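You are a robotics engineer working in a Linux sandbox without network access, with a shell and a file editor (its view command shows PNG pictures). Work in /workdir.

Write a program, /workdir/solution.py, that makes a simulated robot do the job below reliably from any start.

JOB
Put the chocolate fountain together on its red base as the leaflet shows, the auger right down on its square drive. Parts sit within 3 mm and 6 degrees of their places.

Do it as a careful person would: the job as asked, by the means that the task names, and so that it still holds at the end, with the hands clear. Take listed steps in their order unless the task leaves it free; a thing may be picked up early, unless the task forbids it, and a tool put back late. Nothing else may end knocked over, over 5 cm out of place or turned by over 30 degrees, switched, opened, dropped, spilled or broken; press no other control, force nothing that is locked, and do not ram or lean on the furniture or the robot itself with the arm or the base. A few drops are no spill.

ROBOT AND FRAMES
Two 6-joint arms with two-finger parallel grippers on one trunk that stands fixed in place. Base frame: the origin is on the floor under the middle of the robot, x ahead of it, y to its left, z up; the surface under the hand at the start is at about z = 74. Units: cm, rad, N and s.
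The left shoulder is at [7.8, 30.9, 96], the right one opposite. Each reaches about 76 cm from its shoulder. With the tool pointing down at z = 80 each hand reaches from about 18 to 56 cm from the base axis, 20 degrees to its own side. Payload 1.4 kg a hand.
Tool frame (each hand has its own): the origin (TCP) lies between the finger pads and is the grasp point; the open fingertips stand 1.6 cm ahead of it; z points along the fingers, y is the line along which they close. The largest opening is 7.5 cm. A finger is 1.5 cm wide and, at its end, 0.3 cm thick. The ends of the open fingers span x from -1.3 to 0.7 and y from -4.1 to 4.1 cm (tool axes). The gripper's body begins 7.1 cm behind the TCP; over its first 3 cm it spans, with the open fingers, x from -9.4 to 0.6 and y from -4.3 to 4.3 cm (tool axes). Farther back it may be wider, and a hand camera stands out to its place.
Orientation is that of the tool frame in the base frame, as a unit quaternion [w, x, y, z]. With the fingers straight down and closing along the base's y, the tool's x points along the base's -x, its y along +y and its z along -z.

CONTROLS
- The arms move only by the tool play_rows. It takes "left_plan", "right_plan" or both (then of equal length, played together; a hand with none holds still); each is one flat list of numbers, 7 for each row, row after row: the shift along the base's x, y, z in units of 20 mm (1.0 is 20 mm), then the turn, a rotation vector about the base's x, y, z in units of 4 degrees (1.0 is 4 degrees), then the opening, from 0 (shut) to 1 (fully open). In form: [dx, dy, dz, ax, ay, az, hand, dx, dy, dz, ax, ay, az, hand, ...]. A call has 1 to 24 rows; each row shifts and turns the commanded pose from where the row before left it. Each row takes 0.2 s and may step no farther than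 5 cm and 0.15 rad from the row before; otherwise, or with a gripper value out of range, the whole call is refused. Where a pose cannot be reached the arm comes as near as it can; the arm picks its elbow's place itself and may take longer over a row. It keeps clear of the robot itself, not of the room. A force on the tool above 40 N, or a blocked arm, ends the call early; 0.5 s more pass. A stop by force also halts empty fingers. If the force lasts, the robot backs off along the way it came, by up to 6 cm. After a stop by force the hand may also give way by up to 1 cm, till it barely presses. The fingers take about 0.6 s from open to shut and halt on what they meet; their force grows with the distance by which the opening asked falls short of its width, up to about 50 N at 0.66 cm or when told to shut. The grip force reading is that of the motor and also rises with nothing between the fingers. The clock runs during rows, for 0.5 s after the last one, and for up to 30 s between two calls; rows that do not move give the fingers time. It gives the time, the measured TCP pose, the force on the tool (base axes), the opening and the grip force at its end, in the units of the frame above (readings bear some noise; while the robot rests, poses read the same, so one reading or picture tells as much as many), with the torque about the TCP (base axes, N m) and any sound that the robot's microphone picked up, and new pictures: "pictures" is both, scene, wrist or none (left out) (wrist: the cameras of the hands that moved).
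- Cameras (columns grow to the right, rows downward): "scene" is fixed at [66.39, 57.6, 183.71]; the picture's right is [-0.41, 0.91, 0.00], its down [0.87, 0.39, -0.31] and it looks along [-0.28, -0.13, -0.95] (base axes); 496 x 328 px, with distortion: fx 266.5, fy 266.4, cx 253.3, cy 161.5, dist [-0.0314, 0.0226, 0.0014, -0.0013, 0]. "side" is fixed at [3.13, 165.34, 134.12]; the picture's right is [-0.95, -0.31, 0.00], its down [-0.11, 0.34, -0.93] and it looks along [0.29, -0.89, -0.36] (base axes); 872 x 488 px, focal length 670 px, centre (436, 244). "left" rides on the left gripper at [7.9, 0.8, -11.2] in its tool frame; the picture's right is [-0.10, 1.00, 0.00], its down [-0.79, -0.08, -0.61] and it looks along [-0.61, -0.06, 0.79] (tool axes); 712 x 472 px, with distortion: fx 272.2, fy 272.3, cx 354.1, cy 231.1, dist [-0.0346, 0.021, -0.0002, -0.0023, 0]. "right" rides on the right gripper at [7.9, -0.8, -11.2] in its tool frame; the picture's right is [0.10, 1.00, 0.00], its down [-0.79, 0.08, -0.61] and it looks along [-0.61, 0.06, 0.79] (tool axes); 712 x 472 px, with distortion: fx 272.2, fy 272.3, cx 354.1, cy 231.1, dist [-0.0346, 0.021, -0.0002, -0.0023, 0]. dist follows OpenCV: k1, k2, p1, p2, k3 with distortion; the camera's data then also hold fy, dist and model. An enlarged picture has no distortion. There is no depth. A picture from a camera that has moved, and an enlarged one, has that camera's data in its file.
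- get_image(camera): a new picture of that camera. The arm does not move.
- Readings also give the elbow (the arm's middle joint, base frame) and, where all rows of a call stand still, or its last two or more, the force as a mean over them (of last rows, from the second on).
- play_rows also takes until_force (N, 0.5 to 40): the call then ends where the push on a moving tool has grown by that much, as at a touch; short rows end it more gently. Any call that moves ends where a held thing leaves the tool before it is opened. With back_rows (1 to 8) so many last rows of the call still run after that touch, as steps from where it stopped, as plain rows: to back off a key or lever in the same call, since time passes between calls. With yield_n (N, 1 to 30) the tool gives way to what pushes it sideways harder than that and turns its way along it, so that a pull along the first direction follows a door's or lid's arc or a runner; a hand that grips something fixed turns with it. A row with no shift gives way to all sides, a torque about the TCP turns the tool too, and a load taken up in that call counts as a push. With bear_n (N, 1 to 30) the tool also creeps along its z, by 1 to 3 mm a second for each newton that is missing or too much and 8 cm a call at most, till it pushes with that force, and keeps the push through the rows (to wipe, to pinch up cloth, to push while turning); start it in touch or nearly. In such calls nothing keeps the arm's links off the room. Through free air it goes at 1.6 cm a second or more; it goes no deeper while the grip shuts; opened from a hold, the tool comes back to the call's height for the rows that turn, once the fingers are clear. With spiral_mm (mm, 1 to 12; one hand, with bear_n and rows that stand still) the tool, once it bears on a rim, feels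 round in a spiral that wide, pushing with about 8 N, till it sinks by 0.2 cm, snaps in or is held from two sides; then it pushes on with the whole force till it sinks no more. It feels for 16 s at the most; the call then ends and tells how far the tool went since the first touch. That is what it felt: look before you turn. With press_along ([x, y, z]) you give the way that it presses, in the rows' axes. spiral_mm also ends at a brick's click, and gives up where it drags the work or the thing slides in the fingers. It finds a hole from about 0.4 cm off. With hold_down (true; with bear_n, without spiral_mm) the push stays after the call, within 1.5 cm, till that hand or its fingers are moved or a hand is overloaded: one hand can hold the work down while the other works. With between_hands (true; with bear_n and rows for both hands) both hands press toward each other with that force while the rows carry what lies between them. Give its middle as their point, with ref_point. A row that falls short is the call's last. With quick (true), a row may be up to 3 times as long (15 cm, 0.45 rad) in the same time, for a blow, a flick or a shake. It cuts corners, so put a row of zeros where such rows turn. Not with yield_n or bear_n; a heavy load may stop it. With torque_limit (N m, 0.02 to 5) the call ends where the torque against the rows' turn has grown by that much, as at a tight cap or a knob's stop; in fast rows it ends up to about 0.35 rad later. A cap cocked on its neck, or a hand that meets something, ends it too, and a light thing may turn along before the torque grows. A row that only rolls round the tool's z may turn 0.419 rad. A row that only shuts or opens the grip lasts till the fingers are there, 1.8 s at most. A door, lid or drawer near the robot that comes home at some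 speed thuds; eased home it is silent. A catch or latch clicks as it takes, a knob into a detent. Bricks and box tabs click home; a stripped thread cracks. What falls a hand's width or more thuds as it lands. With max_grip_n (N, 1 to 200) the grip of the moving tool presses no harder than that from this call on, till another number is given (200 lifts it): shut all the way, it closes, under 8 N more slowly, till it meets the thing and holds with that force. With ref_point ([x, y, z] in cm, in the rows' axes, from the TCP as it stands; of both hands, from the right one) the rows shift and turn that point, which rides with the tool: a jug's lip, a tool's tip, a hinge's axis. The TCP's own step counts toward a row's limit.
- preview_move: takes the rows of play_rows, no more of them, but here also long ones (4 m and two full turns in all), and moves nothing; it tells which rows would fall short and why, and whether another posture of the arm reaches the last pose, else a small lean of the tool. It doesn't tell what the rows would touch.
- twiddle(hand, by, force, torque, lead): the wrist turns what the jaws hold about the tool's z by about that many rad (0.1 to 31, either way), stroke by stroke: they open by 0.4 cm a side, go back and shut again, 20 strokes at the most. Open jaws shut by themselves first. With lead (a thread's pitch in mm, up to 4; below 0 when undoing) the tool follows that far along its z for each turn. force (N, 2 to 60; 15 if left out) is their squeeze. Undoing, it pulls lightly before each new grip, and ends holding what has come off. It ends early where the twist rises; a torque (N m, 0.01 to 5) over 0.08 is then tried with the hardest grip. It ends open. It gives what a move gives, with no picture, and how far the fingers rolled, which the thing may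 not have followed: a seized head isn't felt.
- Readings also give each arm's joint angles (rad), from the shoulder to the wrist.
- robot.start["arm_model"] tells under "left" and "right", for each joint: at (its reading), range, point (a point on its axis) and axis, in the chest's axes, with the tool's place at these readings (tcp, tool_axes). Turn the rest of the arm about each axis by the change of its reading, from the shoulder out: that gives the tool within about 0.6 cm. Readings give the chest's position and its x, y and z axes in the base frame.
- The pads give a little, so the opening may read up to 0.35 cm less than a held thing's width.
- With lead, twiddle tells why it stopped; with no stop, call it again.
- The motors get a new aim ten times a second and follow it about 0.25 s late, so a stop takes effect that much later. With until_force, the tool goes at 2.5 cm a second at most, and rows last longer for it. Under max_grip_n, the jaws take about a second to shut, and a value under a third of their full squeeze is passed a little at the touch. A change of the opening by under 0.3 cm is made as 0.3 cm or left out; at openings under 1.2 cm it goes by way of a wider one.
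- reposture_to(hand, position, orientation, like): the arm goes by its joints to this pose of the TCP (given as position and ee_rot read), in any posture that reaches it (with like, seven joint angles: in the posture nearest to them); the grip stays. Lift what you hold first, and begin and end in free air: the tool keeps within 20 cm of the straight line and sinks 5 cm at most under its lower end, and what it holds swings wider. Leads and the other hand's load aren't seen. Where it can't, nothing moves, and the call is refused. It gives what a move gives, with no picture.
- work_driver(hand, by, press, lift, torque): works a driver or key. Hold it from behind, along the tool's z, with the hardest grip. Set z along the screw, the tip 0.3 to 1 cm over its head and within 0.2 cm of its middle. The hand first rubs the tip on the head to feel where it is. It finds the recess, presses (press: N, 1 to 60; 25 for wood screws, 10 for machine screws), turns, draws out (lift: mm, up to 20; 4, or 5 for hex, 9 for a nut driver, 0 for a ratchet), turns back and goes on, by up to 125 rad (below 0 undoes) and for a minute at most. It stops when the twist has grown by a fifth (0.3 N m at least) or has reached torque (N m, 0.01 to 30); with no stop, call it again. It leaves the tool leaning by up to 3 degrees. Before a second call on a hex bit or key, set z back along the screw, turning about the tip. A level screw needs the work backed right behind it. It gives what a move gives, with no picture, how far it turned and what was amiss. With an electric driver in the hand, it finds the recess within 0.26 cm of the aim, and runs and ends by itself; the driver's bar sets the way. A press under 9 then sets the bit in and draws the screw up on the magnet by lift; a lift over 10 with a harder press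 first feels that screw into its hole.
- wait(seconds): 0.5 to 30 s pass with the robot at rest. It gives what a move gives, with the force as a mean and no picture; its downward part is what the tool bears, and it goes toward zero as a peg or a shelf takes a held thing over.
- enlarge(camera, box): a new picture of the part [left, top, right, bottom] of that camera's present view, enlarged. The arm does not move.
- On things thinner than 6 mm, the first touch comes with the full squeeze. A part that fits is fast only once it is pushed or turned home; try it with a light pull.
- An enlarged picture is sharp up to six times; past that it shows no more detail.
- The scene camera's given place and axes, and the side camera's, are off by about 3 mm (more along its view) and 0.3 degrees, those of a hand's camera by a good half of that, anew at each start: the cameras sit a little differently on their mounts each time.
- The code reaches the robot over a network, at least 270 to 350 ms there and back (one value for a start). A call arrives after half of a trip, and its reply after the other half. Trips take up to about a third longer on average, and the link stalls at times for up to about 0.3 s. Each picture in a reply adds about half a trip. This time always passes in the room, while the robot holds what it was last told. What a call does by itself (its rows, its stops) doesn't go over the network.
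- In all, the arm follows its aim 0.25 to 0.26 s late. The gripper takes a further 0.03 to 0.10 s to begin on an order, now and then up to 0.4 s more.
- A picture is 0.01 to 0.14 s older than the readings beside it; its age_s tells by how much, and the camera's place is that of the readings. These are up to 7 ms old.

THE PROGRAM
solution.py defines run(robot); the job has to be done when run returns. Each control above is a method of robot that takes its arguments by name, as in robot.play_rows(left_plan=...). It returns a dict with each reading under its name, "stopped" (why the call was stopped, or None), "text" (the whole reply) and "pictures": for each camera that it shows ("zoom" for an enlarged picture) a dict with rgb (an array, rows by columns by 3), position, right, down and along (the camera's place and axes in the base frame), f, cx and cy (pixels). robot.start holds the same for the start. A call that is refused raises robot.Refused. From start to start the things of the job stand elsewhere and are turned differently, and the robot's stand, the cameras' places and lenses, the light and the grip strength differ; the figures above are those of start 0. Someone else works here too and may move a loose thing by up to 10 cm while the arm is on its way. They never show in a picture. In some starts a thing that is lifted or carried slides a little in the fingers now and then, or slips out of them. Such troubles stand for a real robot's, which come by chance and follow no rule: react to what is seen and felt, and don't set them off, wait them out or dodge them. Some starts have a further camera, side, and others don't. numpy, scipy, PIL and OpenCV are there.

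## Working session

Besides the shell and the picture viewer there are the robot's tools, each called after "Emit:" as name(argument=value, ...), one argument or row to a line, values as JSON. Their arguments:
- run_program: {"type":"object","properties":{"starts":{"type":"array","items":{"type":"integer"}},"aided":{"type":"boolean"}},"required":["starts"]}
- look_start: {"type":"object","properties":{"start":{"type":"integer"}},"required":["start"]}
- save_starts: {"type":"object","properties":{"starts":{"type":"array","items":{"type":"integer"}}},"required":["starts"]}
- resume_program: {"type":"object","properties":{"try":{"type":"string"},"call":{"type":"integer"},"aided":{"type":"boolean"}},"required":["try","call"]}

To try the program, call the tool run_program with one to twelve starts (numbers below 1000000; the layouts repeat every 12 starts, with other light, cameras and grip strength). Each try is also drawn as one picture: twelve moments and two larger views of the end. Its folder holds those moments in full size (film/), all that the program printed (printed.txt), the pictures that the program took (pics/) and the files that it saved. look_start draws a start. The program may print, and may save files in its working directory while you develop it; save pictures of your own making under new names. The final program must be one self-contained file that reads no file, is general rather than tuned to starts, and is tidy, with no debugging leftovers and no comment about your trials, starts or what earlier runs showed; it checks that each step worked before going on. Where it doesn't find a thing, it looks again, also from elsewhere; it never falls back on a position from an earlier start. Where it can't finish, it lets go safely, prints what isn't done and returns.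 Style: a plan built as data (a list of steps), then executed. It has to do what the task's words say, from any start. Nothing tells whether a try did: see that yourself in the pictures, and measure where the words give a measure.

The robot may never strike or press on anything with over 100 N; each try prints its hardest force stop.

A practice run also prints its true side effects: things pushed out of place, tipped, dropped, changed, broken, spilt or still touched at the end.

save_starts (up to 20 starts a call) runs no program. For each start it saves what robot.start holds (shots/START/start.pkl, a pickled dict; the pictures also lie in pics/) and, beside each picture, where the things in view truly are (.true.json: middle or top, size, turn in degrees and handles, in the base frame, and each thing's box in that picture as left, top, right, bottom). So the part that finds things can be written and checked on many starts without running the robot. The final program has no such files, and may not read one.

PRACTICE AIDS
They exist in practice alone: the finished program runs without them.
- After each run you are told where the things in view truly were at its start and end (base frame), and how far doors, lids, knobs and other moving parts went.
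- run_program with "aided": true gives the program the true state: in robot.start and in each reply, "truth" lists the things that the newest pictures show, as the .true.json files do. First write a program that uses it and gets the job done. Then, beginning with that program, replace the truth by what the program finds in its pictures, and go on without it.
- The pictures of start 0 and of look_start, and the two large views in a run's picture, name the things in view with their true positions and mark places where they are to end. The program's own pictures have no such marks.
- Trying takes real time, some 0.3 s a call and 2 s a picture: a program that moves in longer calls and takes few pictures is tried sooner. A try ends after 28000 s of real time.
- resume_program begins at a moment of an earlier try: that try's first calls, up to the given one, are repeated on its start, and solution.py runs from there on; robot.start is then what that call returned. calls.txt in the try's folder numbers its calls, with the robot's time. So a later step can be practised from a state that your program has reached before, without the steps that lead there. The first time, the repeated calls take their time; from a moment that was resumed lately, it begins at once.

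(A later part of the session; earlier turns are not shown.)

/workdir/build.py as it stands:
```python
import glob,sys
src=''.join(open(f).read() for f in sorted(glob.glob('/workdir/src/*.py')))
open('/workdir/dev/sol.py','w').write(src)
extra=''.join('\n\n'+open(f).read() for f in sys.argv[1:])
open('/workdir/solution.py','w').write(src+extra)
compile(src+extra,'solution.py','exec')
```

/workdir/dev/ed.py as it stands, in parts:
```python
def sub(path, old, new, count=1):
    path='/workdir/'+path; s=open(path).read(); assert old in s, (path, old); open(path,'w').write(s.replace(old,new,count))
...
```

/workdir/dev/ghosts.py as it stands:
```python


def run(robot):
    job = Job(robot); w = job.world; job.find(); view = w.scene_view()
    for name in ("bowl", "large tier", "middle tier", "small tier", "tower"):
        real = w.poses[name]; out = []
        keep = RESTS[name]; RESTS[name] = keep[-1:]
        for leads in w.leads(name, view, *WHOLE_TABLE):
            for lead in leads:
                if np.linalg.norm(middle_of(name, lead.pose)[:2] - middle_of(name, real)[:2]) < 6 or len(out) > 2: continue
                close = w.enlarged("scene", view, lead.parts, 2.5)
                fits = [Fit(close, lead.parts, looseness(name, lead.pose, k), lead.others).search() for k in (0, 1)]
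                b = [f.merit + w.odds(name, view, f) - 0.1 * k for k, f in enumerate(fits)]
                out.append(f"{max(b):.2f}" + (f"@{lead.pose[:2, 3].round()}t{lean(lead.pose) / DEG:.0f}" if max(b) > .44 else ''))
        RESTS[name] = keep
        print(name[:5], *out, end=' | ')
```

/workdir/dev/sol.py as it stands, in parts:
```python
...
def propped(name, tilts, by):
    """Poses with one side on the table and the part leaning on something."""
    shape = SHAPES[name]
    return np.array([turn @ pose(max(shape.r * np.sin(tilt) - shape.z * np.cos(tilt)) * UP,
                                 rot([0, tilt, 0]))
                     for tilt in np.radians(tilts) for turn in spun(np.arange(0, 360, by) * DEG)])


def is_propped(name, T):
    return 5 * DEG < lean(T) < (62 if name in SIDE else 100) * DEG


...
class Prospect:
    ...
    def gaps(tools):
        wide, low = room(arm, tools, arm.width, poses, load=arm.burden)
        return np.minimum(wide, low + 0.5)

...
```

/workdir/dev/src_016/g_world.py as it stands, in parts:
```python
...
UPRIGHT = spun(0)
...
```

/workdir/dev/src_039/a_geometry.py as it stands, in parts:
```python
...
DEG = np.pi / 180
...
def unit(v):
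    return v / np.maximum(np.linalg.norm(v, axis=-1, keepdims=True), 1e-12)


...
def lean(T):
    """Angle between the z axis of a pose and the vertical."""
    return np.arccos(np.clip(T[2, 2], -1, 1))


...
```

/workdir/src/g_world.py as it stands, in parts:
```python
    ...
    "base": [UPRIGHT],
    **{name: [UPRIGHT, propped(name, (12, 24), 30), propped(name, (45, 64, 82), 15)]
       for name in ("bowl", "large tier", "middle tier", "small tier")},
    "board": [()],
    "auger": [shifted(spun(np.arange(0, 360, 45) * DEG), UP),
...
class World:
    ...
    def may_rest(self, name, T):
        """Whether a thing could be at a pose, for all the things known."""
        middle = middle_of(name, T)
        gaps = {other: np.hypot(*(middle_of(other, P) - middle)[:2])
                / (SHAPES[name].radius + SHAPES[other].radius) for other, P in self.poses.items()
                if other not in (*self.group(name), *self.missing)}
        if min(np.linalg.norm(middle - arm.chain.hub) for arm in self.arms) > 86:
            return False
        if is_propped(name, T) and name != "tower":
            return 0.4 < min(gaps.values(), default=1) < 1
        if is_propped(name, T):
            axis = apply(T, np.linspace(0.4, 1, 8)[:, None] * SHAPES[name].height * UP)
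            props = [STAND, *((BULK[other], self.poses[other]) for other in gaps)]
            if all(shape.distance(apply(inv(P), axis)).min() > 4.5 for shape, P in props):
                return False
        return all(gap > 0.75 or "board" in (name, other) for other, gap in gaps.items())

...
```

```bash
cd /workdir && grep -n "def unit" -A4 src/a_geometry.py && cat dev/midway.py dev/resume.py dev/hook.py && PYTHONPATH=dev:$PYTHONPATH python3 - <<'E'
from ed import sub
sub('src/g_world.py','''    **{name: [UPRIGHT, propped(name, (12, 24), 30), propped(name, (45, 64, 82), 15)]
       for name in ("bowl", "large tier", "middle tier", "small tier")},
''','''    "bowl": [UPRIGHT, propped("bowl", (12, 24), 30)],
    **{name: [UPRIGHT, propped(name, (12, 24), 30), propped(name, (45, 64, 82), 15)]
       for name in ("large tier", "middle tier", "small tier")},
''',1)
sub('src/g_world.py','''        if is_propped(name, T) and name != "tower":
            return 0.4 < min(gaps.values(), default=1) < 1
''','''        if is_propped(name, T) and name != "tower" and lean(T) > 35 * DEG:
            return 0.4 < gaps.get("base", 1) < 1 and unit(T[:2, 2]) @ unit(
                (middle - self.poses["base"][:3, 3])[:2]) > 0.85
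        if is_propped(name, T) and name != "tower":
            return 0.4 < min(gaps.values(), default=1) < 1
''',1)
E
cat src/h_skills.py
```

```text
26:def unit(v):
27-    return v / np.maximum(np.linalg.norm(v, axis=-1, keepdims=True), 1e-12)
28-
29-
30-def rot(v):


def _run(robot):
    """dev: go on from a moment at which the large tier has just slipped"""
    job, steps = Job(robot), list(PLAN)[3:]; w = job.world
    for arm in job.arms: job.parked[arm] = 95
    view = w.scene_view()
    tprint([(t['name'], t['centre'], t['tilt']) for t in robot.truth.values() if 'fountain' in t['name']])
    for name, long in LONG.items():
        t = robot.truth.get(long)
        if t and name != 'large tier':
            T = pose([*t['centre'][:2], t['foot_top_z'][0]], rot([0, 0, t['yaw'] * DEG])) @ pose([0, 0.4 * (name == 'base'), 0])
            if name in ('bowl', 'auger', 'tower'): w.fix(name, T)
            else: w.put(name, T)
    w.missing = []; w.ground = ground_of({**w.poses, 'large tier': pose([52.9, 27.9, 74]), 'bowl': pose([38.3, 78.7, 74])})
    job.calibrate(job.arms[0], 'base')
    w.lose('large tier', pose([38, 36, 100]))
    try:
        while steps[:-3]:
            carry_out(job, steps); steps.pop(0)
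    except Stuck as reason: print('stuck', reason)
    clear_hands(job)


_run2 = run
def run(robot):
    if 'left' not in (robot.start.get('pictures') or {}) or 'right' not in robot.start['pictures']:
        start = dict(robot.start); start.update(robot.wait(seconds=0.5))
        start['pictures'] = {c: robot.get_image(camera=c)['pictures'][c] for c in ('left', 'right')}
        robot.start.update(start)
    _run2(robot)


# ---- development hook
import pickle, time, os, traceback
import builtins
_TRACE = []
def tprint(*a):
    if not _TRACE: _TRACE.append(open('trace.txt', 'w'))
    builtins.print(*a, file=_TRACE[0], flush=True)
def print(*a):
    builtins.print(*a); tprint('###', *a)
class Tap:
    def __init__(s, robot):
        s.r, s.start, s.Refused, s.log, s.truth, s.n = robot, robot.start, robot.Refused, [], {}, 0
        s.file = open('log.pkl', 'wb'); pickle.dump(robot.start, s.file); s.note(robot.start); s.spent = {}; s.time = 0; s.last = robot.start
    def note(s, r):
        for t in r.get('truth') or []: s.truth[t['name']] = t
        s.fresh = {t['name'] for t in r.get('truth') or []}
    def __getattr__(s, name):
        def call(**k):
            t0 = time.time(); r = getattr(s.r, name)(**k); s.n += 1; s.spent[name] = s.spent.get(name, 0) + time.time() - t0
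            if r.get('pictures'): s.note(r)
            keep = dict(r); keep['pictures'] = {c: {**p, 'rgb': cv2.imencode('.png', p['rgb'])[1]} for c, p in (r.get('pictures') or {}).items()}
            pickle.dump(('call', (name, k, keep)), s.file); s.last = r; s.time = r.get('time_s', getattr(s, 'time', 0))
            if r.get('stopped'): print('   STOPPED', s.n, r['stopped'][:70])
            return r
        return call
LONG={'base':'fountain base','bowl':'fountain bowl','auger':'fountain auger','tower':'fountain tower','large tier':'large fountain tier','middle tier':'middle fountain tier','small tier':'small fountain tier','crown':'fountain crown','board':'peg board'}
def versus(tap, name, T):
    t = tap.truth.get(LONG.get(name))
    if t is None or name == 'drive': return ''
    c = apply(T, [0, 0, t['size'][2] / 2]); g = np.array(t['centre'], float)
    if name == 'base': g[:2] += rot([0, 0, t['yaw'] * DEG])[:2, 1] * 0.4
    return f"err{np.round(c - g, 2).tolist()} tilt {lean(T) / DEG:.1f}/{t['tilt']}" + (f" yaw {wrap(yaw(T) - t['yaw'] * DEG) / DEG:.0f}" if name in ('auger', 'board') else '')
def overlay(view, fits, fn):
    im = cv2.resize(np.clip((view.image / 16) ** 2 - 12, 0, 255).astype(np.uint8), None, fx=1.5, fy=1.5, interpolation=cv2.INTER_CUBIC)
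    for name, (parts, others, col, txt) in fits.items():
        p, _ = outline(view, parts, others)
        px = (view.project(p) + .5) * 1.5 - .5
        for a in px: cv2.circle(im, tuple((a * 16).astype(int)), 8, col, -1, cv2.LINE_AA, 4)
        if len(px): cv2.putText(im, txt, tuple(px.mean(0).astype(int)), 0, .45, (255, 255, 0), 1, cv2.LINE_AA)
    cv2.putText(im, fn, (4, 14), 0, .5, (255, 255, 0), 1, cv2.LINE_AA)
    cv2.imwrite(fn, im[..., ::-1], [cv2.IMWRITE_JPEG_QUALITY, 85])
def snapshot(w):
    return dict(poses=dict(w.poses), doubt=w.doubt.copy(), fountain=list(w.fountain), arms=[{k: copy(v) for k, v in a.__dict__.items() if k not in ('robot', 'chain', 'grip')} for a in w.arms])
SNAPS = []
_look = World.look
def look(self, arm, *a, **k):
    tap = self.robot; pickle.dump(('snap', (tap.n, arm.side, snapshot(self))), tap.file); before = arm.tool; hold = arm.hold
    view, fits = _look(self, arm, *a, **k)
    d = arm.tool[:3, 3] - before[:3, 3]
    tprint(f"  look {tap.n} {arm.side[0]} w{arm.width} {np.round(arm.tool[:3, 3], 1).tolist()} corr {np.round(d, 2).tolist()} {np.linalg.norm(rotvec(arm.tool[:3, :3] @ before[:3, :3].T)) / DEG:.2f}deg", ' '.join(f"{n}:{f.support:.2f}/{f.count}" for n, f in fits.items()))
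    if arm.load and hold is not None:
        T = arm.tool @ arm.hold
        tprint(f"      held {arm.load} off seat {np.round((T - seat_of(next(s for s in PLAN if s.part == arm.load), self.poses))[:3, 3], 2).tolist()} moved {np.round(arm.tool[:3, :3] @ (arm.hold - hold)[:3, 3], 2).tolist()} {np.linalg.norm(rotvec(arm.hold[:3, :3] @ hold[:3, :3].T)) / DEG:.1f}deg", versus(tap, arm.load, T) if LONG[arm.load] in tap.fresh else '', '|', versus(tap, self.fountain[-1], self.poses[self.fountain[-1]]).split(' tilt')[0])
    riders = view.riders; view.riders = riders[:4]; show = {}
    for n, f in fits.items():
        T = arm.tool @ arm.hold if n == arm.load else self.poses.get(n, f.pose)
        show[n] = ([(SHAPES[n], T)], self.others(n) + ([(SHAPES[arm.load], arm.tool @ arm.hold)] if arm.load and n != arm.load else []), (0, 255, 255) if n == arm.load else (255, 0, 255) if f.merit > .45 else (255, 0, 0), f"{n} {f.support:.2f}")
    overlay(view, show, f"look{tap.n:04d}.jpg"); view.riders = riders
    return view, fits
World.look = look
_search = Fit.search
def _hunt(self, name, *a, _h=World.hunt, **k):
    seen = []; outer = Fit.search
    def search(f, *aa, **kk):
        r = _search(f, *aa, **kk); seen.append(r); return r
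    Fit.search = search; t0 = time.time()
    try: ok = _h(self, name, *a, **k)
    finally: Fit.search = outer
    tprint(f"  hunt {self.robot.n} {name} {bool(ok)} {time.time() - t0:.1f}s", [(*np.round(f.pose[:2, 3]).astype(int).tolist(), round(float(f.merit), 2)) for f in seen], versus(self.robot, name, ok.pose) if ok else '')
    return ok
World.hunt = _hunt
def _glance(self, _g=Hands.glance):
    seen = []; names = self.world.loose; t0 = time.time()
    def search(f, *aa, **kk):
        r = _search(f, *aa, **kk); seen.append(r); return r
    Fit.search = search
    try: _g(self)
    finally:
        Fit.search = _search
        tprint(f"  glance {self.world.robot.n} {time.time() - t0:.1f}s", ' '.join(f"{n}:{f.support:.2f}/{f.count}" for n, f in zip(names, seen)))
Hands.glance = _glance
def _trace(cls, name):
    f = getattr(cls, name)
    def g(self, *a, **k):
        tap = getattr(self, 'world', self).robot
        def s(x):
            if isinstance(x, Choice): return f"{x.arm.side} t{np.arccos(-x.grasp[2, 2]) / DEG:.0f} c{x.cost:.1f} w{x.grip.width}"
            if isinstance(x, Step): return x.part
            if isinstance(x, Arm): return x.side
            if isinstance(x, np.ndarray): return np.round(x[:3, 3], 2).tolist() if x.shape == (4, 4) else ''
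            return '' if callable(x) or isinstance(x, View) else round(x, 2) if isinstance(x, float) else x
        tprint(f"{name} {tap.n} t={getattr(tap, 'time', 0):.0f}", *[s(x) for x in a]); r = f(self, *a, **k)
        if name == 'read_turn': tprint('   turn', a[2], round(r.merit, 2), round(yaw(r.pose) / DEG % 90, 1), np.round(r.twist, 2), versus(tap, a[2], r.pose)); overlay(r.view, {'d': (r.parts, [], (255, 0, 255), '')}, f'look{tap.n:04d}_turn.jpg')
        return r
    setattr(cls, name, g)
for _n in 'rake take set_down lower put_away seat thread home inspect park chase read_twirl'.split(): _trace(Job, _n)
_trace(World, 'read_turn')
_carry = Arm.carry
def carry(self, T, pace=0.7, learn=True):
    _carry(self, T, pace, learn); d = self.held - T
    tprint(f"        carry {self.robot.n} z{T[2, 3] - 74:.2f} miss {np.round(d[:3, 3] * 10).astype(int).tolist()}{'' if learn else ' *'}")
Arm.carry = carry
_run = run
def run(robot):
    tap = Tap(robot); t0 = time.time()
    try: _run(tap)
    except Exception: print(traceback.format_exc())
    finally:
        print(f'real {time.time() - t0:.0f}s calls {tap.n} cpu {time.process_time():.0f}', {k: round(v) for k, v in tap.spent.items()})
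        tap.file.close()


# ------------------------------------------------------------ getting about

def perch(arm, bearing):
    """A pose high up and close to the shoulder."""
    return pose(arm.chain.hub * [1, 1, 0] + [30 * np.cos(bearing), 30 * np.sin(bearing), 111],
                tool_axes(bearing, 35 * DEG))


def vantage(arm, point, poses, distance, aside=0, slant=17):
    """A free tool pose from which the hand's camera shows a point clear of the fingers."""
    sight, tools, costs = rot([0, -17 * DEG, 0]) @ UP, [], []
    for tilt, turn, far in product(range(-32, 73, 8), range(-45, 46, 15), (1, 1.2, 1.45, 1.8)):
        R = tool_axes(bearing_of(arm, point) + turn * DEG, tilt * DEG)
        tools.append(pose(point - R @ (far * distance * sight + arm.mount[:3, 3]), R))
        costs.append(0.05 * abs(abs(tilt - 17) - slant) + 0.01 * abs(tilt)
                     + 0.03 * abs(turn - aside) + 4 * (far - 1))
    tools = np.array(tools)
    costs = costs + strain(arm, tools)
    costs[room(arm, tools, arm.width, poses, load=arm.burden).min(0) < arm.margin + 0.5] = np.inf
    if not np.isfinite(costs).any():
        raise Setback(f"the {arm.side} hand cannot look there")
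    return tools[costs.argmin()]


class Hands:
    """The moves and looks that all the work is made of."""

    def __init__(self, robot):
        self.world = World(robot)
        self.arms, self.poses = self.world.arms, self.world.poses
        self.parked = {}

    def go(self, arm, goal):
        """Travel clear of the things, with the other arm out of the way."""
        for other in self.arms:
            if other is not arm and other not in self.parked:
                self.park(other)
        try:
            self.travel(arm, goal)
        except Setback:
            arm.shunned.append(goal)
            raise
        self.glance()

    def travel(self, arm, goal):
        self.parked.pop(arm, None)
        arm.follow(route(arm, goal, self.poses))

    def park(self, arm, bearing=95):
        """Swing an arm out to its own side."""
        if self.parked.get(arm) == bearing:
            return
        rest, start = perch(arm, np.sign(arm.chain.hub[1]) * bearing * DEG), arm.tool
        if self.world.ground:
            self.travel(arm, rest)
        else:
            high = perch(arm, bearing_of(arm, start[:3, 3]))
            arm.follow(np.vstack([arm.line(start, high, 3), arm.line(high, rest, 3.5)]))
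        self.parked[arm] = bearing

    def glance(self):
        """Check with the scene camera that no loose thing has been moved."""
        world, view = self.world, self.world.scene_view()
        for name in world.loose:
            group = world.group(name)
            fit = Fit(view, [(SHAPES[each], self.poses[each]) for each in group],
                      looseness(name, self.poses[name]), world.others(*group)).search()
            if fit.count > 25 and fit.support < GOOD and self.chase(name, "scene", view):
                raise Setback(f"the {name} has been moved")

    def look(self, arm, wanted=None, least=0.7 * GOOD):
        """Look with a hand, and follow up things that are no longer where they were."""
        view, fits = self.world.look(arm)
        for name in self.world.loose:
            group = self.world.group(name)
            seen, needed = [fits[each] for each in group if each in fits], wanted in group
            plain = sum(fit.count for fit in seen) > (25 if needed else 70) and name != "board"
            if plain and max(fit.merit for fit in seen) < (least if needed else 0.7 * GOOD):
                if self.chase(name, None, view, needed) and (needed or not arm.load):
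                    raise Setback(f"the {name} has been moved")
                if needed:
                    raise Lost(name, self.poses[name])
        return view

    def chase(self, name, camera, view, needed=False):
        """Seek a thing round the place where it should have been; tells if it is found anew."""
        before = middle_of(name, self.poses[name])
        fit = self.world.hunt(name, camera, view, before, 11)
        found = fit and (needed or fit.merit > GOOD + 0.1
                         and np.linalg.norm(middle_of(name, fit.pose) - before) > 1.5)
        if found:
            self.world.adopt(name, fit)
        return found

    def view_of(self, arm, name, distance, aside=0, slant=17):
        """Go and look at a thing with a hand."""
        middle = middle_of(name, self.poses[name])
        self.go(arm, vantage(arm, middle, self.poses, distance, aside, slant))
        return self.look(arm, name)

    def calibrate(self, arm, name):
        """Learn an arm's errors from some looks before it goes near anything."""
        if arm.margin > Arm.CLOSE:
            mark = name if range_of(arm, self.poses[name]) > 30 else "base"
            for aside in (-25, 25):
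                self.view_of(arm, mark, 36, aside)
            arm.margin = Arm.CLOSE

    def seek(self, swivels):
        """Seek the missing things: with the scene camera, the arms aside, then with the hands."""
        world = self.world
        for bearing in swivels:
            if world.missing:
                for arm in self.arms:
                    self.park(arm, bearing)
                world.survey("scene", world.scene_view(), askew=bearing != swivels[0])
        world.missing = [name for name in world.missing if name != "board"]
        for aside, arm in product((30, -30), self.arms):
            if world.missing and self.poses:
                places = world.hints(world.missing[0]) + [T[:3, 3] for T in self.poses.values()]
                with suppress(Setback):
                    self.go(arm, vantage(arm, places[0], self.poses, 45, aside))
                    world.survey(arm.side, world.look(arm)[0], askew=aside < 0)

    def find(self):
        """Make sure that it is known where everything is."""
        for arm in self.arms:
            if arm.load and self.world.missing:
                with suppress(Setback):
                    self.go(arm, arm.lifted)
                    self.world.survey("scene", self.world.scene_view())
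        for swivels in (95, 135, 60), (110, 75):
            self.seek(swivels)
        if self.world.missing:
            raise Stuck("cannot find the " + ", ".join(self.world.missing))
        self.world.ground = self.world.ground or ground_of(self.poses)


# ------------------------------------------------------------ handling parts

def settled(hold, grip, point):
    """A part's pose in the hand once the pads have centred a point of it and squared its wall."""
    hold = shifted(hold, [0, -apply(hold, point)[1], 0])
    tilt = np.arctan2(hold[1, 2], -hold[2, 2])
    rocked = (grip.touch == PINCH) * (np.copysign(grip.tilts[0] * DEG, tilt) - tilt)
    return about(apply(hold, point), rot([rocked, 0, 0])) @ hold


class Job(Hands):
    """Taking parts, moving them about the table and fitting them."""

    def close_in(self, step, choice):
        """Bring the open fingers round a part, looking on the way."""
        arm, name = choice.arm, step.part
        for share in (0.35, 0, 0, 0):
            self.look(arm, name, 0.9 * GOOD)
            start, goal = arm.tool[:3, 3], self.poses[name] @ choice.grasp
            if strain(arm, goal[None], 0.15 if share else -0.15)[0] == np.inf:
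                raise Setback(f"the {name} is out of reach for that grasp")
            if share:
                arm.move(backed(goal, share), 1.5)
            else:
                arm.settle(goal, choice.grip.touch)
                if np.linalg.norm(arm.tool[:3, 3] - start) < 0.6:
                    break

    def take(self, step, choice):
        """Grip a part and lift it free."""
        arm, name, grip = choice.arm, step.part, choice.grip
        self.calibrate(arm, name)
        arm.open_to(gape(grip))
        entry = backed(self.poses[name] @ choice.grasp)
        self.go(arm, entry)
        try:
            self.close_in(step, choice)
            T = self.poses[name]
            hold = inv(arm.tool) @ T
            arm.open_to(0)
            if abs(arm.width - grip.width + 0.15) > min(0.45, 0.55 * grip.width):
                raise Setback(f"the {name} is not between the fingers")
        except Setback:
            arm.shunned.append(entry)
            arm.open_to(gape(grip))
            arm.move(entry, 1.2)
            raise
        rise, point = rise_of(step, T, self.poses), apply(choice.grasp, grip.touch)
        arm.load, arm.grip = name, grip
        arm.hold = hold = settled(hold, grip, point)
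        self.world.remove(name)
        arm.lifted = shifted(arm.tool, rise * UP)
        arm.move(arm.lifted, 0.8)
        self.look(arm)
        slid = np.linalg.norm(apply(arm.hold, point) - apply(hold, point))
        if slid > 0.8 and T[2, 3] < TABLE + 4 and not step.twists:
            self.lower(arm, T)
            raise Setback(f"the {name} has slid in the fingers")

    def let_go(self, arm):
        """Open the fingers and draw the hand away."""
        arm.relax()
        arm.load = None
        arm.open_to(gape(arm.grip))
        arm.move(backed(arm.tool), 1.2)

    def lower(self, arm, spot):
        """Let the held part down on the table, let go and see where it is."""
        name = arm.load
        arm.carry(shifted(spot, 0.6 * UP))
        arm.carry(shifted(spot, -0.3 * UP), 0.4, learn=False)
        self.world.put(name, pose([*arm.held[:2, 3], spot[2, 3]], spot[:3, :3]))
        self.let_go(arm)
        self.look(arm, name)

    def set_down(self, arm, spot):
        """Carry the held part to a pose on the table and leave it there."""
        cost, turn = best_turn(arm, STEPS[arm.load], spot, self.poses)
        if cost == np.inf:
            raise Setback(f"the {arm.load} cannot be put there as it is held")
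        self.go(arm, shifted(spot @ turn, 2.6 * UP) @ inv(arm.hold))
        self.look(arm)
        self.lower(arm, spot @ turn)

    def put_away(self, arm):
        """Set the held part down wherever the hand can."""
        spot = Prospect(self.arms, STEPS[arm.load], self.poses).refuge(arm, self.world.ground)
        if spot is None:
            raise Setback(f"there is no place to put the {arm.load} down")
        self.set_down(arm, spot)

    def release(self, arm):
        """Lower the held part onto whatever is under it, and let go."""
        start = arm.held
        with suppress(Setback):
            self.sink(arm, lambda height: shifted(start, (TABLE + height - start[2, 3]) * UP), 0)
        self.let_go(arm)

    def read_drive(self, arm):
        """Read from close by how the square drive is turned."""
        for aside in (0, 30, -30):
            if "drive" not in self.poses:
                top = self.poses["base"][:3, 3] + 9.5 * UP
                self.go(arm, vantage(arm, top, self.poses, 20, aside))
                view = self.look(arm, "base")
                T = pose(self.poses["base"][:3, 3] + 8.7 * UP)
                fit = self.world.read_turn(arm, view, "drive", T, TURNS[:9],
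                                           spread([0.12, 0.12, 0.05], 0.2))
                if fit.merit > 0.8 * GOOD:
                    self.world.fix("drive", pose(T[:3, 3], rot(yaw(fit.pose) * UP)))

    def read_twirl(self, arm, name):
        """Read from the side how a part is turned round its axis."""
        view = self.view_of(arm, name, 25, slant=45 if lean(self.poses[name]) < 0.5 else 17)
        T = self.poses[name]
        fit = self.world.read_turn(arm, view, name, T, TURNS[::3], spread(0.3, 0.2))
        if fit.merit > GOOD:
            self.world.put(name, pose([*fit.pose[:2, 3], T[2, 3]], fit.pose[:3, :3]),
                           looseness(name, T) / 9)

    def choose(self, step, far):
        """The best grasp for a part, if possible by the arm that is nearest to some far parts."""
        nearest = [[min(self.arms, key=partial(range_of, T=self.poses[s.part]))] for s in far]
        for arms in [*nearest, self.arms]:
            choice = Prospect(arms, step, self.poses).direct(self.poses[step.part])
            if choice.cost < np.inf:
                return choice
        raise Lost(step.part, self.poses[step.part], "cannot be taken as it seems to lie")

    def fetch(self, step, far):
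        """Take a part by a grasp that can put it in its place; gives the arm."""
        choice = self.choose(step, far)
        self.calibrate(choice.arm, "base")
        if step.twists:
            self.read_drive(choice.arm)
            self.read_twirl(choice.arm, step.part)
            choice = self.choose(step, far)
        self.take(step, choice)
        return choice.arm

    def rake(self, arm, step):
        """Draw a part nearer, with the held part's foot in its opening."""
        name = step.part
        choice, spot = Prospect(self.arms, step, self.poses).haul(arm, self.world.ground)
        if spot is None:
            return

        def hook(height):
            return shifted(choice.grasp, self.poses[name][:3, 3] + height * UP)

        way = (spot - self.poses[name])[:3, 3] * [1, 1, 0]
        length = np.linalg.norm(way)
        self.go(arm, shifted(hook(2), way * min(1, 11 / length)) @ inv(arm.hold))
        for height in (3, 1.5, 0):
            self.look(arm, name)
            arm.carry(hook(height), 0.5 * max(height, 1.4))
        strokes = 1 + int(length / 7)
        try:
            for _ in range(strokes):
                self.world.put(name, shifted(self.poses[name], way / strokes))
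                arm.carry(hook(0), 0.9)
                self.look(arm, name)
                self.glance()
        finally:
            arm.move(shifted(arm.tool, 3 * UP), 0.8)

    def stand_off(self, arm, tool):
        """A pose short of another, from where the load does not hide what is under that one."""
        back = -unit(tool[:3, 2] * [1, 1, 0])
        tools = np.array([shifted(tool, far * back + high * UP)
                          for far in (10, 7, 4, 0) for high in (2, 5, 0)])
        fine = np.isfinite(strain(arm, tools)) & (
            room(arm, tools, arm.width, self.poses, load=arm.burden).min(0) > 1.4)
        return tools[fine.argmax()] if fine.any() else tool

    def seat(self, arm, step):
        """Bring the held part over the base, lower it through each narrow place and let go."""
        cost, turn = seating_turn(arm, step, self.poses)
        if cost == np.inf:
            raise Setback(f"the {step.part} cannot be put in its place as it is held")

        def place(height, twist=0):
            T = shifted(seat_of(step, self.poses), (height - step.seat) * UP)
            return T @ turn @ spun(twist * DEG)[0]

        above = step.gates[0][0] + 1.6
        self.go(arm, self.stand_off(arm, place(above) @ inv(arm.hold)))
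        self.look(arm, "base")
        self.go(arm, place(above) @ inv(arm.hold))
        try:
            for gate in step.gates:
                self.thread(arm, step, place, *gate)
        except Setback:
            if arm.load:  # Otherwise it has slipped, and may well have fallen into its place.
                arm.carry(shifted(arm.held, max((place(above) - arm.held)[2, 3], 0.1) * UP))
                raise
        self.world.fix(step.part, pose(place(step.seat)[:3, 3], rot(yaw(arm.held) * UP)))
        self.let_go(arm)
        self.inspect(arm, step)

    def sink(self, arm, place, height, stroke=1.3, learn=True):
        """Lower the held part in strokes; tells whether it got there without catching."""
        start = (arm.held - place(0))[2, 3]
        count = int(np.ceil(max(start - height, 0) / stroke))
        for aim in np.linspace(start, height, count + 1)[1:]:
            arm.carry(place(aim), learn=learn)
            if (arm.held - place(aim))[2, 3] > 0.45:
                return False
        return True

    def thread(self, arm, step, place, gate, leeway):
        """Pass a narrow place, and go home if it is the last.

        The joints run true only while they keep their direction, so the part glides down on its
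        aim, and goes back up for a fresh run if it is off the axis or catches.
        """
        last = gate == step.gates[-1][0]
        for attempt in range(14):
            twists = step.twists or (0,)
            aimed = partial(place, twist=twists[attempt % len(twists)])
            self.sink(arm, aimed, gate + 1.6)
            self.look(arm, "base")
            for height in (1.1, 0.7, 0.35) if last else (0.7,):
                arm.carry(aimed(gate + height))
            if np.hypot(*(arm.held - aimed(0))[:2, 3]) < leeway * (1.1 + 0.15 * attempt):
                arm.carry(aimed(gate - 0.6), learn=False)
                if last:
                    self.look(arm)
                through = (arm.held - aimed(gate))[2, 3] < -0.25
                if through and (not last or self.home(arm, step, aimed)):
                    return
            arm.carry(aimed(gate + 1.9))
        raise Setback(f"the {step.part} does not go down")

    def home(self, arm, step, place):
        """Press the held part lightly to its seat; tells whether it is there."""
        self.sink(arm, place, step.seat + 0.2, learn=False)
        for press in (0.2, 0.5):
            arm.carry(place(step.seat - press), learn=False)
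            self.look(arm)
            if (arm.held - place(step.seat))[2, 3] < 0.2 and lean(arm.held) < 4 * DEG:
                return True
        return False

    def inspect(self, arm, step):
        """Check with the fingers clear that a part sits in its place."""
        name, view = step.part, self.look(arm)
        T, others = self.poses[name], self.world.others(name)
        for rise in (0, *(gate - step.seat for gate, _ in step.gates)):
            doubt = spread([0.12, 0.12, 0.6], [3, 3, 0]) * (4 if rise else 1) + twirl(name, T)
            fit = Fit(view, [(SHAPES[name], shifted(T, rise * UP))], doubt, others).search()
            if fit.count < 40 and not rise:
                return
            if fit.merit > (GOOD if rise else 0.8 * GOOD):
                break
        else:
            self.world.remove(name)
            raise Lost(name, T)
        if abs(fit.pose - T)[2, 3] > 0.35 or lean(fit.pose) > 5 * DEG:
            self.world.remove(name)
            self.world.put(name, fit.pose, spread(0.2, 1))
            raise Setback(f"the {name} does not sit in its place")
```

```bash
cd /workdir && python3 build.py dev/ghosts.py && awk 'length>100' src/*.py | head; ls runs | tail -8
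```

```text
039_start323
040_start321
041_start300
041_start301
041_start303
041_start306
041_start308
041_start321
```

Emit:
run_program(
  starts=[300,301,303,306,308,321],
  aided=true,
)

```text
start 300: the program ran to its end; ended at 85 s after 30 calls; force stops 0; side effects: none; picture: runs/042_start300/film.png
truly, at the start (base frame, cm): fountain base middle [38.1, 51.8, 79.1], turned -83.0 degrees; fountain bowl middle [35.5, 72.9, 76.1], turned -176.0 degrees; fountain auger middle [27.3, 23.1, 83.2], turned -87.0 degrees; fountain tower middle [22.8, 52.8, 81.7], turned -172.0 degrees; large fountain tier middle [40.7, 34.6, 75.6], turned -90.0 degrees; middle fountain tier middle [48.8, 14.4, 75.6], turned -132.0 degrees; small fountain tier middle [58.2, 49.8, 75.6], turned -110.0 degrees; fountain crown middle [52.2, 83.7, 75.3], turned -61.0 degrees; peg board middle [27.0, 28.1, 75.1], turned -87.0 degrees
truly, at the end (base frame, cm): fountain base middle [38.1, 51.8, 79.1], turned -83.0 degrees; fountain bowl middle [35.5, 72.9, 76.1], turned -176.0 degrees; fountain auger middle [27.3, 23.1, 83.2], turned -87.0 degrees; fountain tower middle [22.8, 52.8, 81.7], turned -172.0 degrees; large fountain tier middle [40.7, 34.6, 75.6], turned -90.0 degrees; middle fountain tier middle [48.8, 14.4, 75.6], turned -132.0 degrees; small fountain tier middle [58.2, 49.8, 75.6], turned -110.0 degrees; fountain crown middle [52.2, 83.7, 75.3], turned -61.0 degrees; press barrel middle [28.5, -66.0, 79.0], turned -90.0 degrees
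bowl 0.24 0.24 0.25 | large 0.25 0.27 0.35 | middl 0.34 0.35 0.35 | small 0.33 0.30 0.35 | tower 0.43 0.37 0.39 |

start 301: the program ran to its end; ended at 90 s after 35 calls; force stops 0; side effects: none; picture: runs/042_start301/film.png
truly, at the start (base frame, cm): fountain base middle [39.4, 45.4, 79.1], turned -92.0 degrees; fountain bowl middle [30.4, 72.4, 76.1], turned -60.0 degrees; fountain auger middle [29.4, 15.2, 83.2], turned -85.0 degrees; fountain tower middle [26.4, 44.2, 81.7], turned -3.0 degrees; large fountain tier middle [47.8, 27.0, 75.6], turned -76.0 degrees; middle fountain tier middle [43.0, 4.1, 75.6], turned 27.0 degrees; small fountain tier middle [52.1, 60.4, 75.6], turned -82.0 degrees; fountain crown middle [54.1, 41.2, 75.3], turned 168.0 degrees; peg board middle [28.9, 20.1, 75.1], turned -85.0 degrees
truly, at the end (base frame, cm): fountain base middle [39.4, 45.4, 79.1], turned -92.0 degrees; fountain bowl middle [30.4, 72.4, 76.1], turned -60.0 degrees; fountain auger middle [29.4, 15.2, 83.2], turned -85.0 degrees; fountain tower middle [26.4, 44.2, 81.7], turned -3.0 degrees; large fountain tier middle [47.8, 27.0, 75.6], turned -76.0 degrees; middle fountain tier middle [43.0, 4.1, 75.6], turned 27.0 degrees; small fountain tier middle [52.1, 60.4, 75.6], turned -82.0 degrees; fountain crown middle [54.1, 41.2, 75.3], turned 168.0 degrees; press barrel middle [28.5, -71.0, 79.0], turned -90.0 degrees; barrel seal middle [28.5, -49.0, 74.2], turned -90.0 degrees
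bowl 0.26 0.26 0.21 | large 0.21 0.16 0.25 | middl 0.23 0.28 0.24 | small 0.26 0.17 0.22 | tower 0.44@[17. -7.]t56 0.36 0.38 |

start 303: the program ran to its end; ended at 93 s after 35 calls; force stops 0; side effects: none; picture: runs/042_start303/film.png
truly, at the start (base frame, cm): fountain base middle [51.5, 6.5, 79.1], turned -137.0 degrees; fountain bowl middle [66.6, 25.4, 76.1], turned -53.0 degrees; fountain auger middle [25.8, -5.8, 83.2], turned -138.0 degrees; fountain tower middle [43.3, 17.0, 81.7], turned -29.0 degrees; large fountain tier middle [41.3, -15.1, 75.6], turned -130.0 degrees; middle fountain tier middle [34.6, -35.8, 75.6], turned -20.0 degrees; small fountain tier middle [66.3, -7.0, 75.6], turned 131.0 degrees; fountain crown middle [72.9, 3.8, 75.3], turned 77.0 degrees; peg board middle [29.5, -2.5, 75.1], turned -138.0 degrees
truly, at the end (base frame, cm): fountain base middle [51.5, 6.5, 79.1], turned -137.0 degrees; fountain bowl middle [66.6, 25.4, 76.1], turned -53.0 degrees; fountain auger middle [25.8, -5.8, 83.2], turned -138.0 degrees; fountain tower middle [43.3, 17.0, 81.7], turned -29.0 degrees; large fountain tier middle [41.3, -15.1, 75.6], turned -130.0 degrees; middle fountain tier middle [34.6, -35.8, 75.6], turned -20.0 degrees; small fountain tier middle [66.3, -7.0, 75.6], turned 131.0 degrees; fountain crown middle [72.9, 3.8, 75.3], turned 77.0 degrees; star die middle [-18.0, -66.8, 77.1], turned -135.0 degrees; leaflet middle [-1.5, -93.2, 87.3], turned -135.0 degrees
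bowl 0.27 0.22 0.20 | large 0.27 0.29 0.29 | middl 0.37 0.35 0.30 | small 0.30 0.27 0.24 | tower 0.24 0.34 0.26 |

start 306: the program ran to its end; ended at 93 s after 39 calls; force stops 0; side effects: none; picture: runs/042_start306/film.png
truly, at the start (base frame, cm): fountain base middle [51.9, 10.7, 79.1], turned 39.0 degrees; fountain bowl middle [67.6, 28.7, 76.1], turned -38.0 degrees; fountain auger middle [27.9, -6.1, 83.2], turned -137.0 degrees; fountain tower middle [35.1, 4.7, 82.7], turned 51.0 degrees; large fountain tier middle [46.0, -13.8, 75.6], turned 53.0 degrees; middle fountain tier middle [32.3, -24.1, 75.6], turned -140.0 degrees; small fountain tier middle [66.8, -5.7, 75.6], turned -74.0 degrees; fountain crown middle [77.7, 12.2, 75.3], turned 136.0 degrees; peg board middle [31.6, -2.6, 75.1], turned -137.0 degrees
truly, at the end (base frame, cm): fountain base middle [51.9, 10.7, 79.1], turned 39.0 degrees; fountain bowl middle [67.6, 28.7, 76.1], turned -38.0 degrees; fountain auger middle [27.9, -6.1, 83.2], turned -137.0 degrees; fountain tower middle [35.1, 4.7, 82.7], turned 51.0 degrees; large fountain tier middle [46.0, -13.8, 75.6], turned 53.0 degrees; middle fountain tier middle [32.3, -24.1, 75.6], turned -140.0 degrees; small fountain tier middle [66.8, -5.7, 75.6], turned -74.0 degrees; fountain crown middle [77.7, 12.2, 75.3], turned 136.0 degrees; leaflet middle [-1.5, -93.2, 87.3], turned -135.0 degrees; parts block middle [-21.6, -70.4, 75.5], turned -135.0 degrees
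bowl 0.29 0.22 0.21 | large 0.26 0.33 0.21 | middl 0.33 0.34 0.31 | small 0.30 0.32 0.33 | tower 0.53@[ 11. -46.]t61 0.28 0.32 |

start 308: the program ran to its end; ended at 134 s after 49 calls; force stops 0; side effects: none; picture: runs/042_start308/film.png
truly, at the start (base frame, cm): fountain base middle [46.9, 8.8, 79.1], turned -134.0 degrees; fountain bowl middle [65.7, 29.3, 76.1], turned 164.0 degrees; fountain auger middle [27.2, -6.2, 83.2], turned -164.0 degrees; fountain tower middle [33.1, -24.3, 76.2], turned 177.0 degrees; large fountain tier middle [54.5, -17.1, 75.6], turned 119.0 degrees; middle fountain tier middle [24.2, -22.1, 75.6], turned 136.0 degrees; small fountain tier middle [68.8, 2.8, 75.6], turned -6.0 degrees; fountain crown middle [79.8, 19.3, 75.3], turned -39.0 degrees; peg board middle [32.0, -4.9, 75.1], turned -164.0 degrees
truly, at the end (base frame, cm): fountain base middle [46.9, 8.8, 79.1], turned -134.0 degrees; fountain bowl middle [65.7, 29.3, 76.1], turned 164.0 degrees; fountain auger middle [27.2, -6.2, 83.2], turned -164.0 degrees; fountain tower middle [33.1, -24.3, 76.2], turned 177.0 degrees; large fountain tier middle [54.5, -17.1, 75.6], turned 119.0 degrees; middle fountain tier middle [24.2, -22.1, 75.6], turned 136.0 degrees; small fountain tier middle [68.8, 2.8, 75.6], turned -6.0 degrees; fountain crown middle [79.8, 19.3, 75.3], turned -39.0 degrees; star die middle [-18.0, -66.8, 77.1], turned -135.0 degrees; leaflet middle [-1.5, -93.2, 87.3], turned -135.0 degrees; parts block middle [-21.6, -70.4, 75.5], turned -135.0 degrees
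bowl 0.34 0.26 0.25 | large 0.28 0.24 0.33 | middl 0.35 0.41 0.32 | small 0.38 0.28 0.41 | tower 0.27 0.27 0.23 |

start 321: the program ran to its end; ended at 111 s after 49 calls; force stops 0; side effects: none; picture: runs/042_start321/film.png
truly, at the start (base frame, cm): fountain base middle [40.2, 46.8, 79.1], turned -85.0 degrees; fountain bowl middle [38.3, 78.7, 76.1], turned -77.0 degrees; fountain auger middle [33.2, 16.6, 83.2], turned -91.0 degrees; fountain tower middle [31.0, 23.3, 82.7], turned -71.0 degrees; large fountain tier middle [52.9, 27.9, 75.6], turned -117.0 degrees; middle fountain tier middle [53.1, 9.6, 75.6], turned -76.0 degrees; small fountain tier middle [58.9, 50.2, 75.6], turned -63.0 degrees; fountain crown middle [58.2, 78.1, 75.3], turned 77.0 degrees; peg board middle [33.3, 21.6, 75.1], turned -91.0 degrees
truly, at the end (base frame, cm): fountain base middle [40.2, 46.8, 79.1], turned -85.0 degrees; fountain bowl middle [38.3, 78.7, 76.1], turned -77.0 degrees; fountain auger middle [33.2, 16.6, 83.2], turned -91.0 degrees; fountain tower middle [31.0, 23.3, 82.7], turned -71.0 degrees; large fountain tier middle [52.9, 27.9, 75.6], turned -117.0 degrees; middle fountain tier middle [53.1, 9.6, 75.6], turned -76.0 degrees; small fountain tier middle [58.9, 50.2, 75.6], turned -63.0 degrees; fountain crown middle [58.2, 78.1, 75.3], turned 77.0 degrees
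bowl 0.24 0.23 0.33 | large 0.24 0.29 0.31 | middl 0.35 0.34 0.31 | small 0.31 0.34 0.32 | tower 0.31 0.31 0.35 |
```

```bash
cd /workdir && ls runs | tail -40; grep -h "hunt.*tower" runs/03[4-8]_start30*/trace.txt | head -20; grep -h "hunt" runs/040_start321/trace.txt | head
```

```text
033_start301
033_start302
033_start303
033_start304
033_start305
033_start306
033_start307
033_start308
033_start309
033_start310
033_start311
035_start301
036_start301
037_start301
038_start301
039_start312
039_start313
039_start314
039_start315
039_start316
039_start317
039_start318
039_start319
039_start320
039_start321
039_start322
039_start323
040_start321
041_start300
041_start301
041_start303
041_start306
041_start308
041_start321
042_start300
042_start301
042_start303
042_start306
042_start308
042_start321
  hunt 40 tower False 46.5s [(17, 5, 0.35), (17, 12, 0.22), (21, 44, 0.31), (24, 20, 0.16), (58, 83, 0.21), (72, -21, 0.29), (73, -21, 0.23), (38, -21, 0.37), (50, -21, 0.3), (17, -21, 0.34), (17, -3, 0.41), (17, -7, 0.43), (17, 5, 0.45), (17, 12, 0.37), (17, 19, 0.34)] 
  hunt 58 tower True 50.5s [(17, 5, 0.36), (17, 6, 0.36), (17, -7, 0.37), (17, -8, 0.33), (20, 44, 0.33), (22, 44, 0.51), (17, 12, 0.23), (17, 12, 0.22), (24, 21, 0.21), (22, 18, 0.24), (32, -21, 0.34), (28, -21, 0.4), (50, -21, 0.28), (51, -21, 0.29), (38, -21, 0.38), (38, -21, 0.38), (53, -21, 0.3), (53, -21, 0.31), (17, -21, 0.36), (17, -21, 0.37), (17, -2, 0.43), (17, -2, 0.43), (17, 19, 0.34), (17, 19, 0.34), (17, -7, 0.42), (17, -7, 0.44), (24, 45, 0.64), (25, 45, 0.89)] err[-0.33, 0.34, -0.25] tilt 36.6/37
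  hunt 108 tower False 12.1s [(50, 6, 0.24), (66, -6, 0.21), (49, 5, 0.34), (49, 1, 0.3), (54, 12, 0.22), (52, 5, 0.42), (52, -12, 0.41), (50, 9, 0.47), (53, 10, 0.36), (56, 19, 0.33), (41, 8, 0.36), (51, 9, 0.46), (46, -3, 0.22), (43, 8, 0.29), (43, 12, 0.19)] 
  hunt 120 tower True 13.9s [(50, 8, 0.16), (53, 18, 0.19), (52, 13, 0.19), (47, 11, 0.14), (53, 7, 0.16), (54, 4, 0.66), (40, 8, 0.24)] err[-0.47, 0.41, 0.03] tilt 94.4/94
  hunt 40 tower True 40.9s [(17, 5, 0.35), (17, -7, 0.39), (17, 11, 0.22), (21, 44, 0.33), (24, 21, 0.19), (72, -21, 0.27), (38, -21, 0.37), (73, -21, 0.23), (17, -21, 0.36), (32, -21, 0.37), (24, 45, 0.54), (17, -2, 0.43), (17, -7, 0.44), (17, 5, 0.46), (17, 20, 0.34)] err[-0.77, 0.26, 0.42] tilt 31.8/37
  hunt 40 tower True 47.5s [(17, 5, 0.35), (17, -7, 0.4), (17, 11, 0.22), (21, 44, 0.33), (24, 21, 0.19), (72, -21, 0.28), (38, -21, 0.37), (73, -21, 0.23), (17, -21, 0.36), (32, -21, 0.37), (24, 45, 0.54), (17, -2, 0.42), (17, -7, 0.44), (17, 5, 0.45), (17, 20, 0.34)] err[-0.78, 0.26, 0.43] tilt 31.7/37
  hunt 22 large tier True 21.2s [(34, 37, 0.22), (30, 29, 0.24), (31, 24, 0.22), (36, 21, 0.16), (36, 29, 0.19), (34, 38, 0.25), (35, 38, 0.23), (33, 37, 0.25), (36, 42, 0.33), (38, 42, 0.3), (34, 38, 0.82)] err[-0.11, -0.96, -0.32] tilt 69.9/70
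```

```bash
cd /workdir && python3 build.py dev/hook.py dev/resume.py dev/midway.py
```

```text
(no output)
```

Emit:
resume_program(
  try="039_start321",
  call=262,
  aided=true,
)

```text
start 321: the program ran to its end; ended at 727 s after 140 calls; force stops 0; side effects: none; picture: runs/043_start321/film.png
truly, at the start (base frame, cm): fountain base middle [40.2, 46.8, 79.1], turned -85.0 degrees; fountain bowl middle [38.3, 78.7, 76.1], turned -77.0 degrees; fountain auger middle [33.2, 16.6, 83.2], turned -91.0 degrees; fountain tower middle [31.0, 23.3, 82.7], turned -71.0 degrees; large fountain tier middle [52.9, 27.9, 75.6], turned -117.0 degrees; middle fountain tier middle [53.1, 9.6, 75.6], turned -76.0 degrees; small fountain tier middle [58.9, 50.2, 75.6], turned -63.0 degrees; fountain crown middle [58.2, 78.1, 75.3], turned 77.0 degrees; peg board middle [33.3, 21.6, 75.1], turned -91.0 degrees
truly, at the end (base frame, cm): fountain base middle [40.2, 46.8, 79.1], turned -85.0 degrees; fountain bowl middle [40.6, 46.8, 83.1], turned -110.0 degrees; fountain auger middle [40.6, 46.9, 91.0], turned -81.0 degrees; fountain tower middle [40.7, 46.8, 89.1], turned -5.0 degrees; large fountain tier middle [40.7, 46.8, 86.9], turned -139.0 degrees; middle fountain tier middle [53.1, 9.6, 75.6], turned -76.0 degrees; small fountain tier middle [58.9, 50.2, 75.6], turned -63.0 degrees; fountain crown middle [59.5, 39.8, 75.3], turned 61.0 degrees
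large tier: the large tier is out of reach for that grasp
real 377s calls 137 cpu 25 {'get_image': 53, 'play_rows': 240, 'wait': 42, 'enlarge': 18}
```

```bash
cd /workdir && python3 build.py && awk 'length>100' solution.py | head; wc -l solution.py; grep -n "tprint\|pickle\|open(" solution.py; python3 -c "import ast;ast.parse(open('solution.py').read())"; cp solution.py dev/solution_044.py; mkdir -p dev/src_044 && cp src/* dev/src_044/; cat src/z_run.py
```

```text
2161 solution.py


# -------------------------------------------------------------- the whole job

def detours(job, steps):
    """The moves for parts that might not go straight to their places when their turn comes."""
    for step in steps:
        prospect, T = Prospect(job.arms, step, job.poses), job.poses[step.part]
        risk = prospect.worst(T)
        if risk > prospect.least + 6:
            choice, spot = prospect.detour(job.world.ground, due=step is steps[0])
            if choice.cost < HOPELESS and (prospect.direct(T).cost == np.inf
                                           or max(choice.cost, prospect.worst(spot)) < risk):
                yield step, choice, spot


def stranded(job, steps):
    """Those of the later steps whose parts stand out of reach, when it is the rake's turn."""
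    for step in steps[1:] if steps[0].part == RAKE else ():
        T = job.poses[step.part]
        if (step.part != "tower" and abs(T[2, 2]) > 0.9
                and min(range_of(arm, T) for arm in job.arms) > 68
                and Prospect(job.arms, step, job.poses).worst(T) == np.inf):
            yield step


def attempt(job, steps):
    """One go at the first of some steps, from whatever state the things are in."""
    step = steps[0]
    job.find()
    arm = next((arm for arm in job.arms if arm.load), None)
    if arm and (arm.load != step.part or seating_turn(arm, step, job.poses)[0] == np.inf
                or any(detours(job, steps[1:]))):
        job.put_away(arm)
    if not (arm and arm.load):
        for moved, choice, spot in detours(job, steps):
            job.take(moved, choice)
            job.set_down(choice.arm, spot)
        arm = job.fetch(step, list(stranded(job, steps)))
    for far in stranded(job, steps):
        job.rake(arm, far)
    job.seat(arm, step)


def carry_out(job, steps):
    """Do the first of some steps, trying again after setbacks."""
    for arm in job.arms:
        arm.shunned.clear()
    for _ in range(12):
        try:
            return attempt(job, steps)
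        except Setback as setback:
            print(f"{steps[0].part}: {setback}")
            if isinstance(setback, Lost):
                job.world.lose(setback.name, setback.last)
    raise Stuck("too many setbacks")


def clear_hands(job):
    """Put down whatever is still held, and swing the arms aside."""
    for arm in job.arms:
        for way in job.put_away, job.put_away, job.release:
            with suppress(Setback):
                if arm.load:
                    way(arm)
    for arm in job.arms * 2:
        with suppress(Setback):
            job.park(arm)


def run(robot):
    job, steps = Job(robot), list(PLAN)
    try:
        while steps:
            carry_out(job, steps)
            steps.pop(0)
    except (Stuck, robot.Refused) as reason:
        print(f"Not fitted: {', '.join(step.part for step in steps)} ({reason})")
    clear_hands(job)
```

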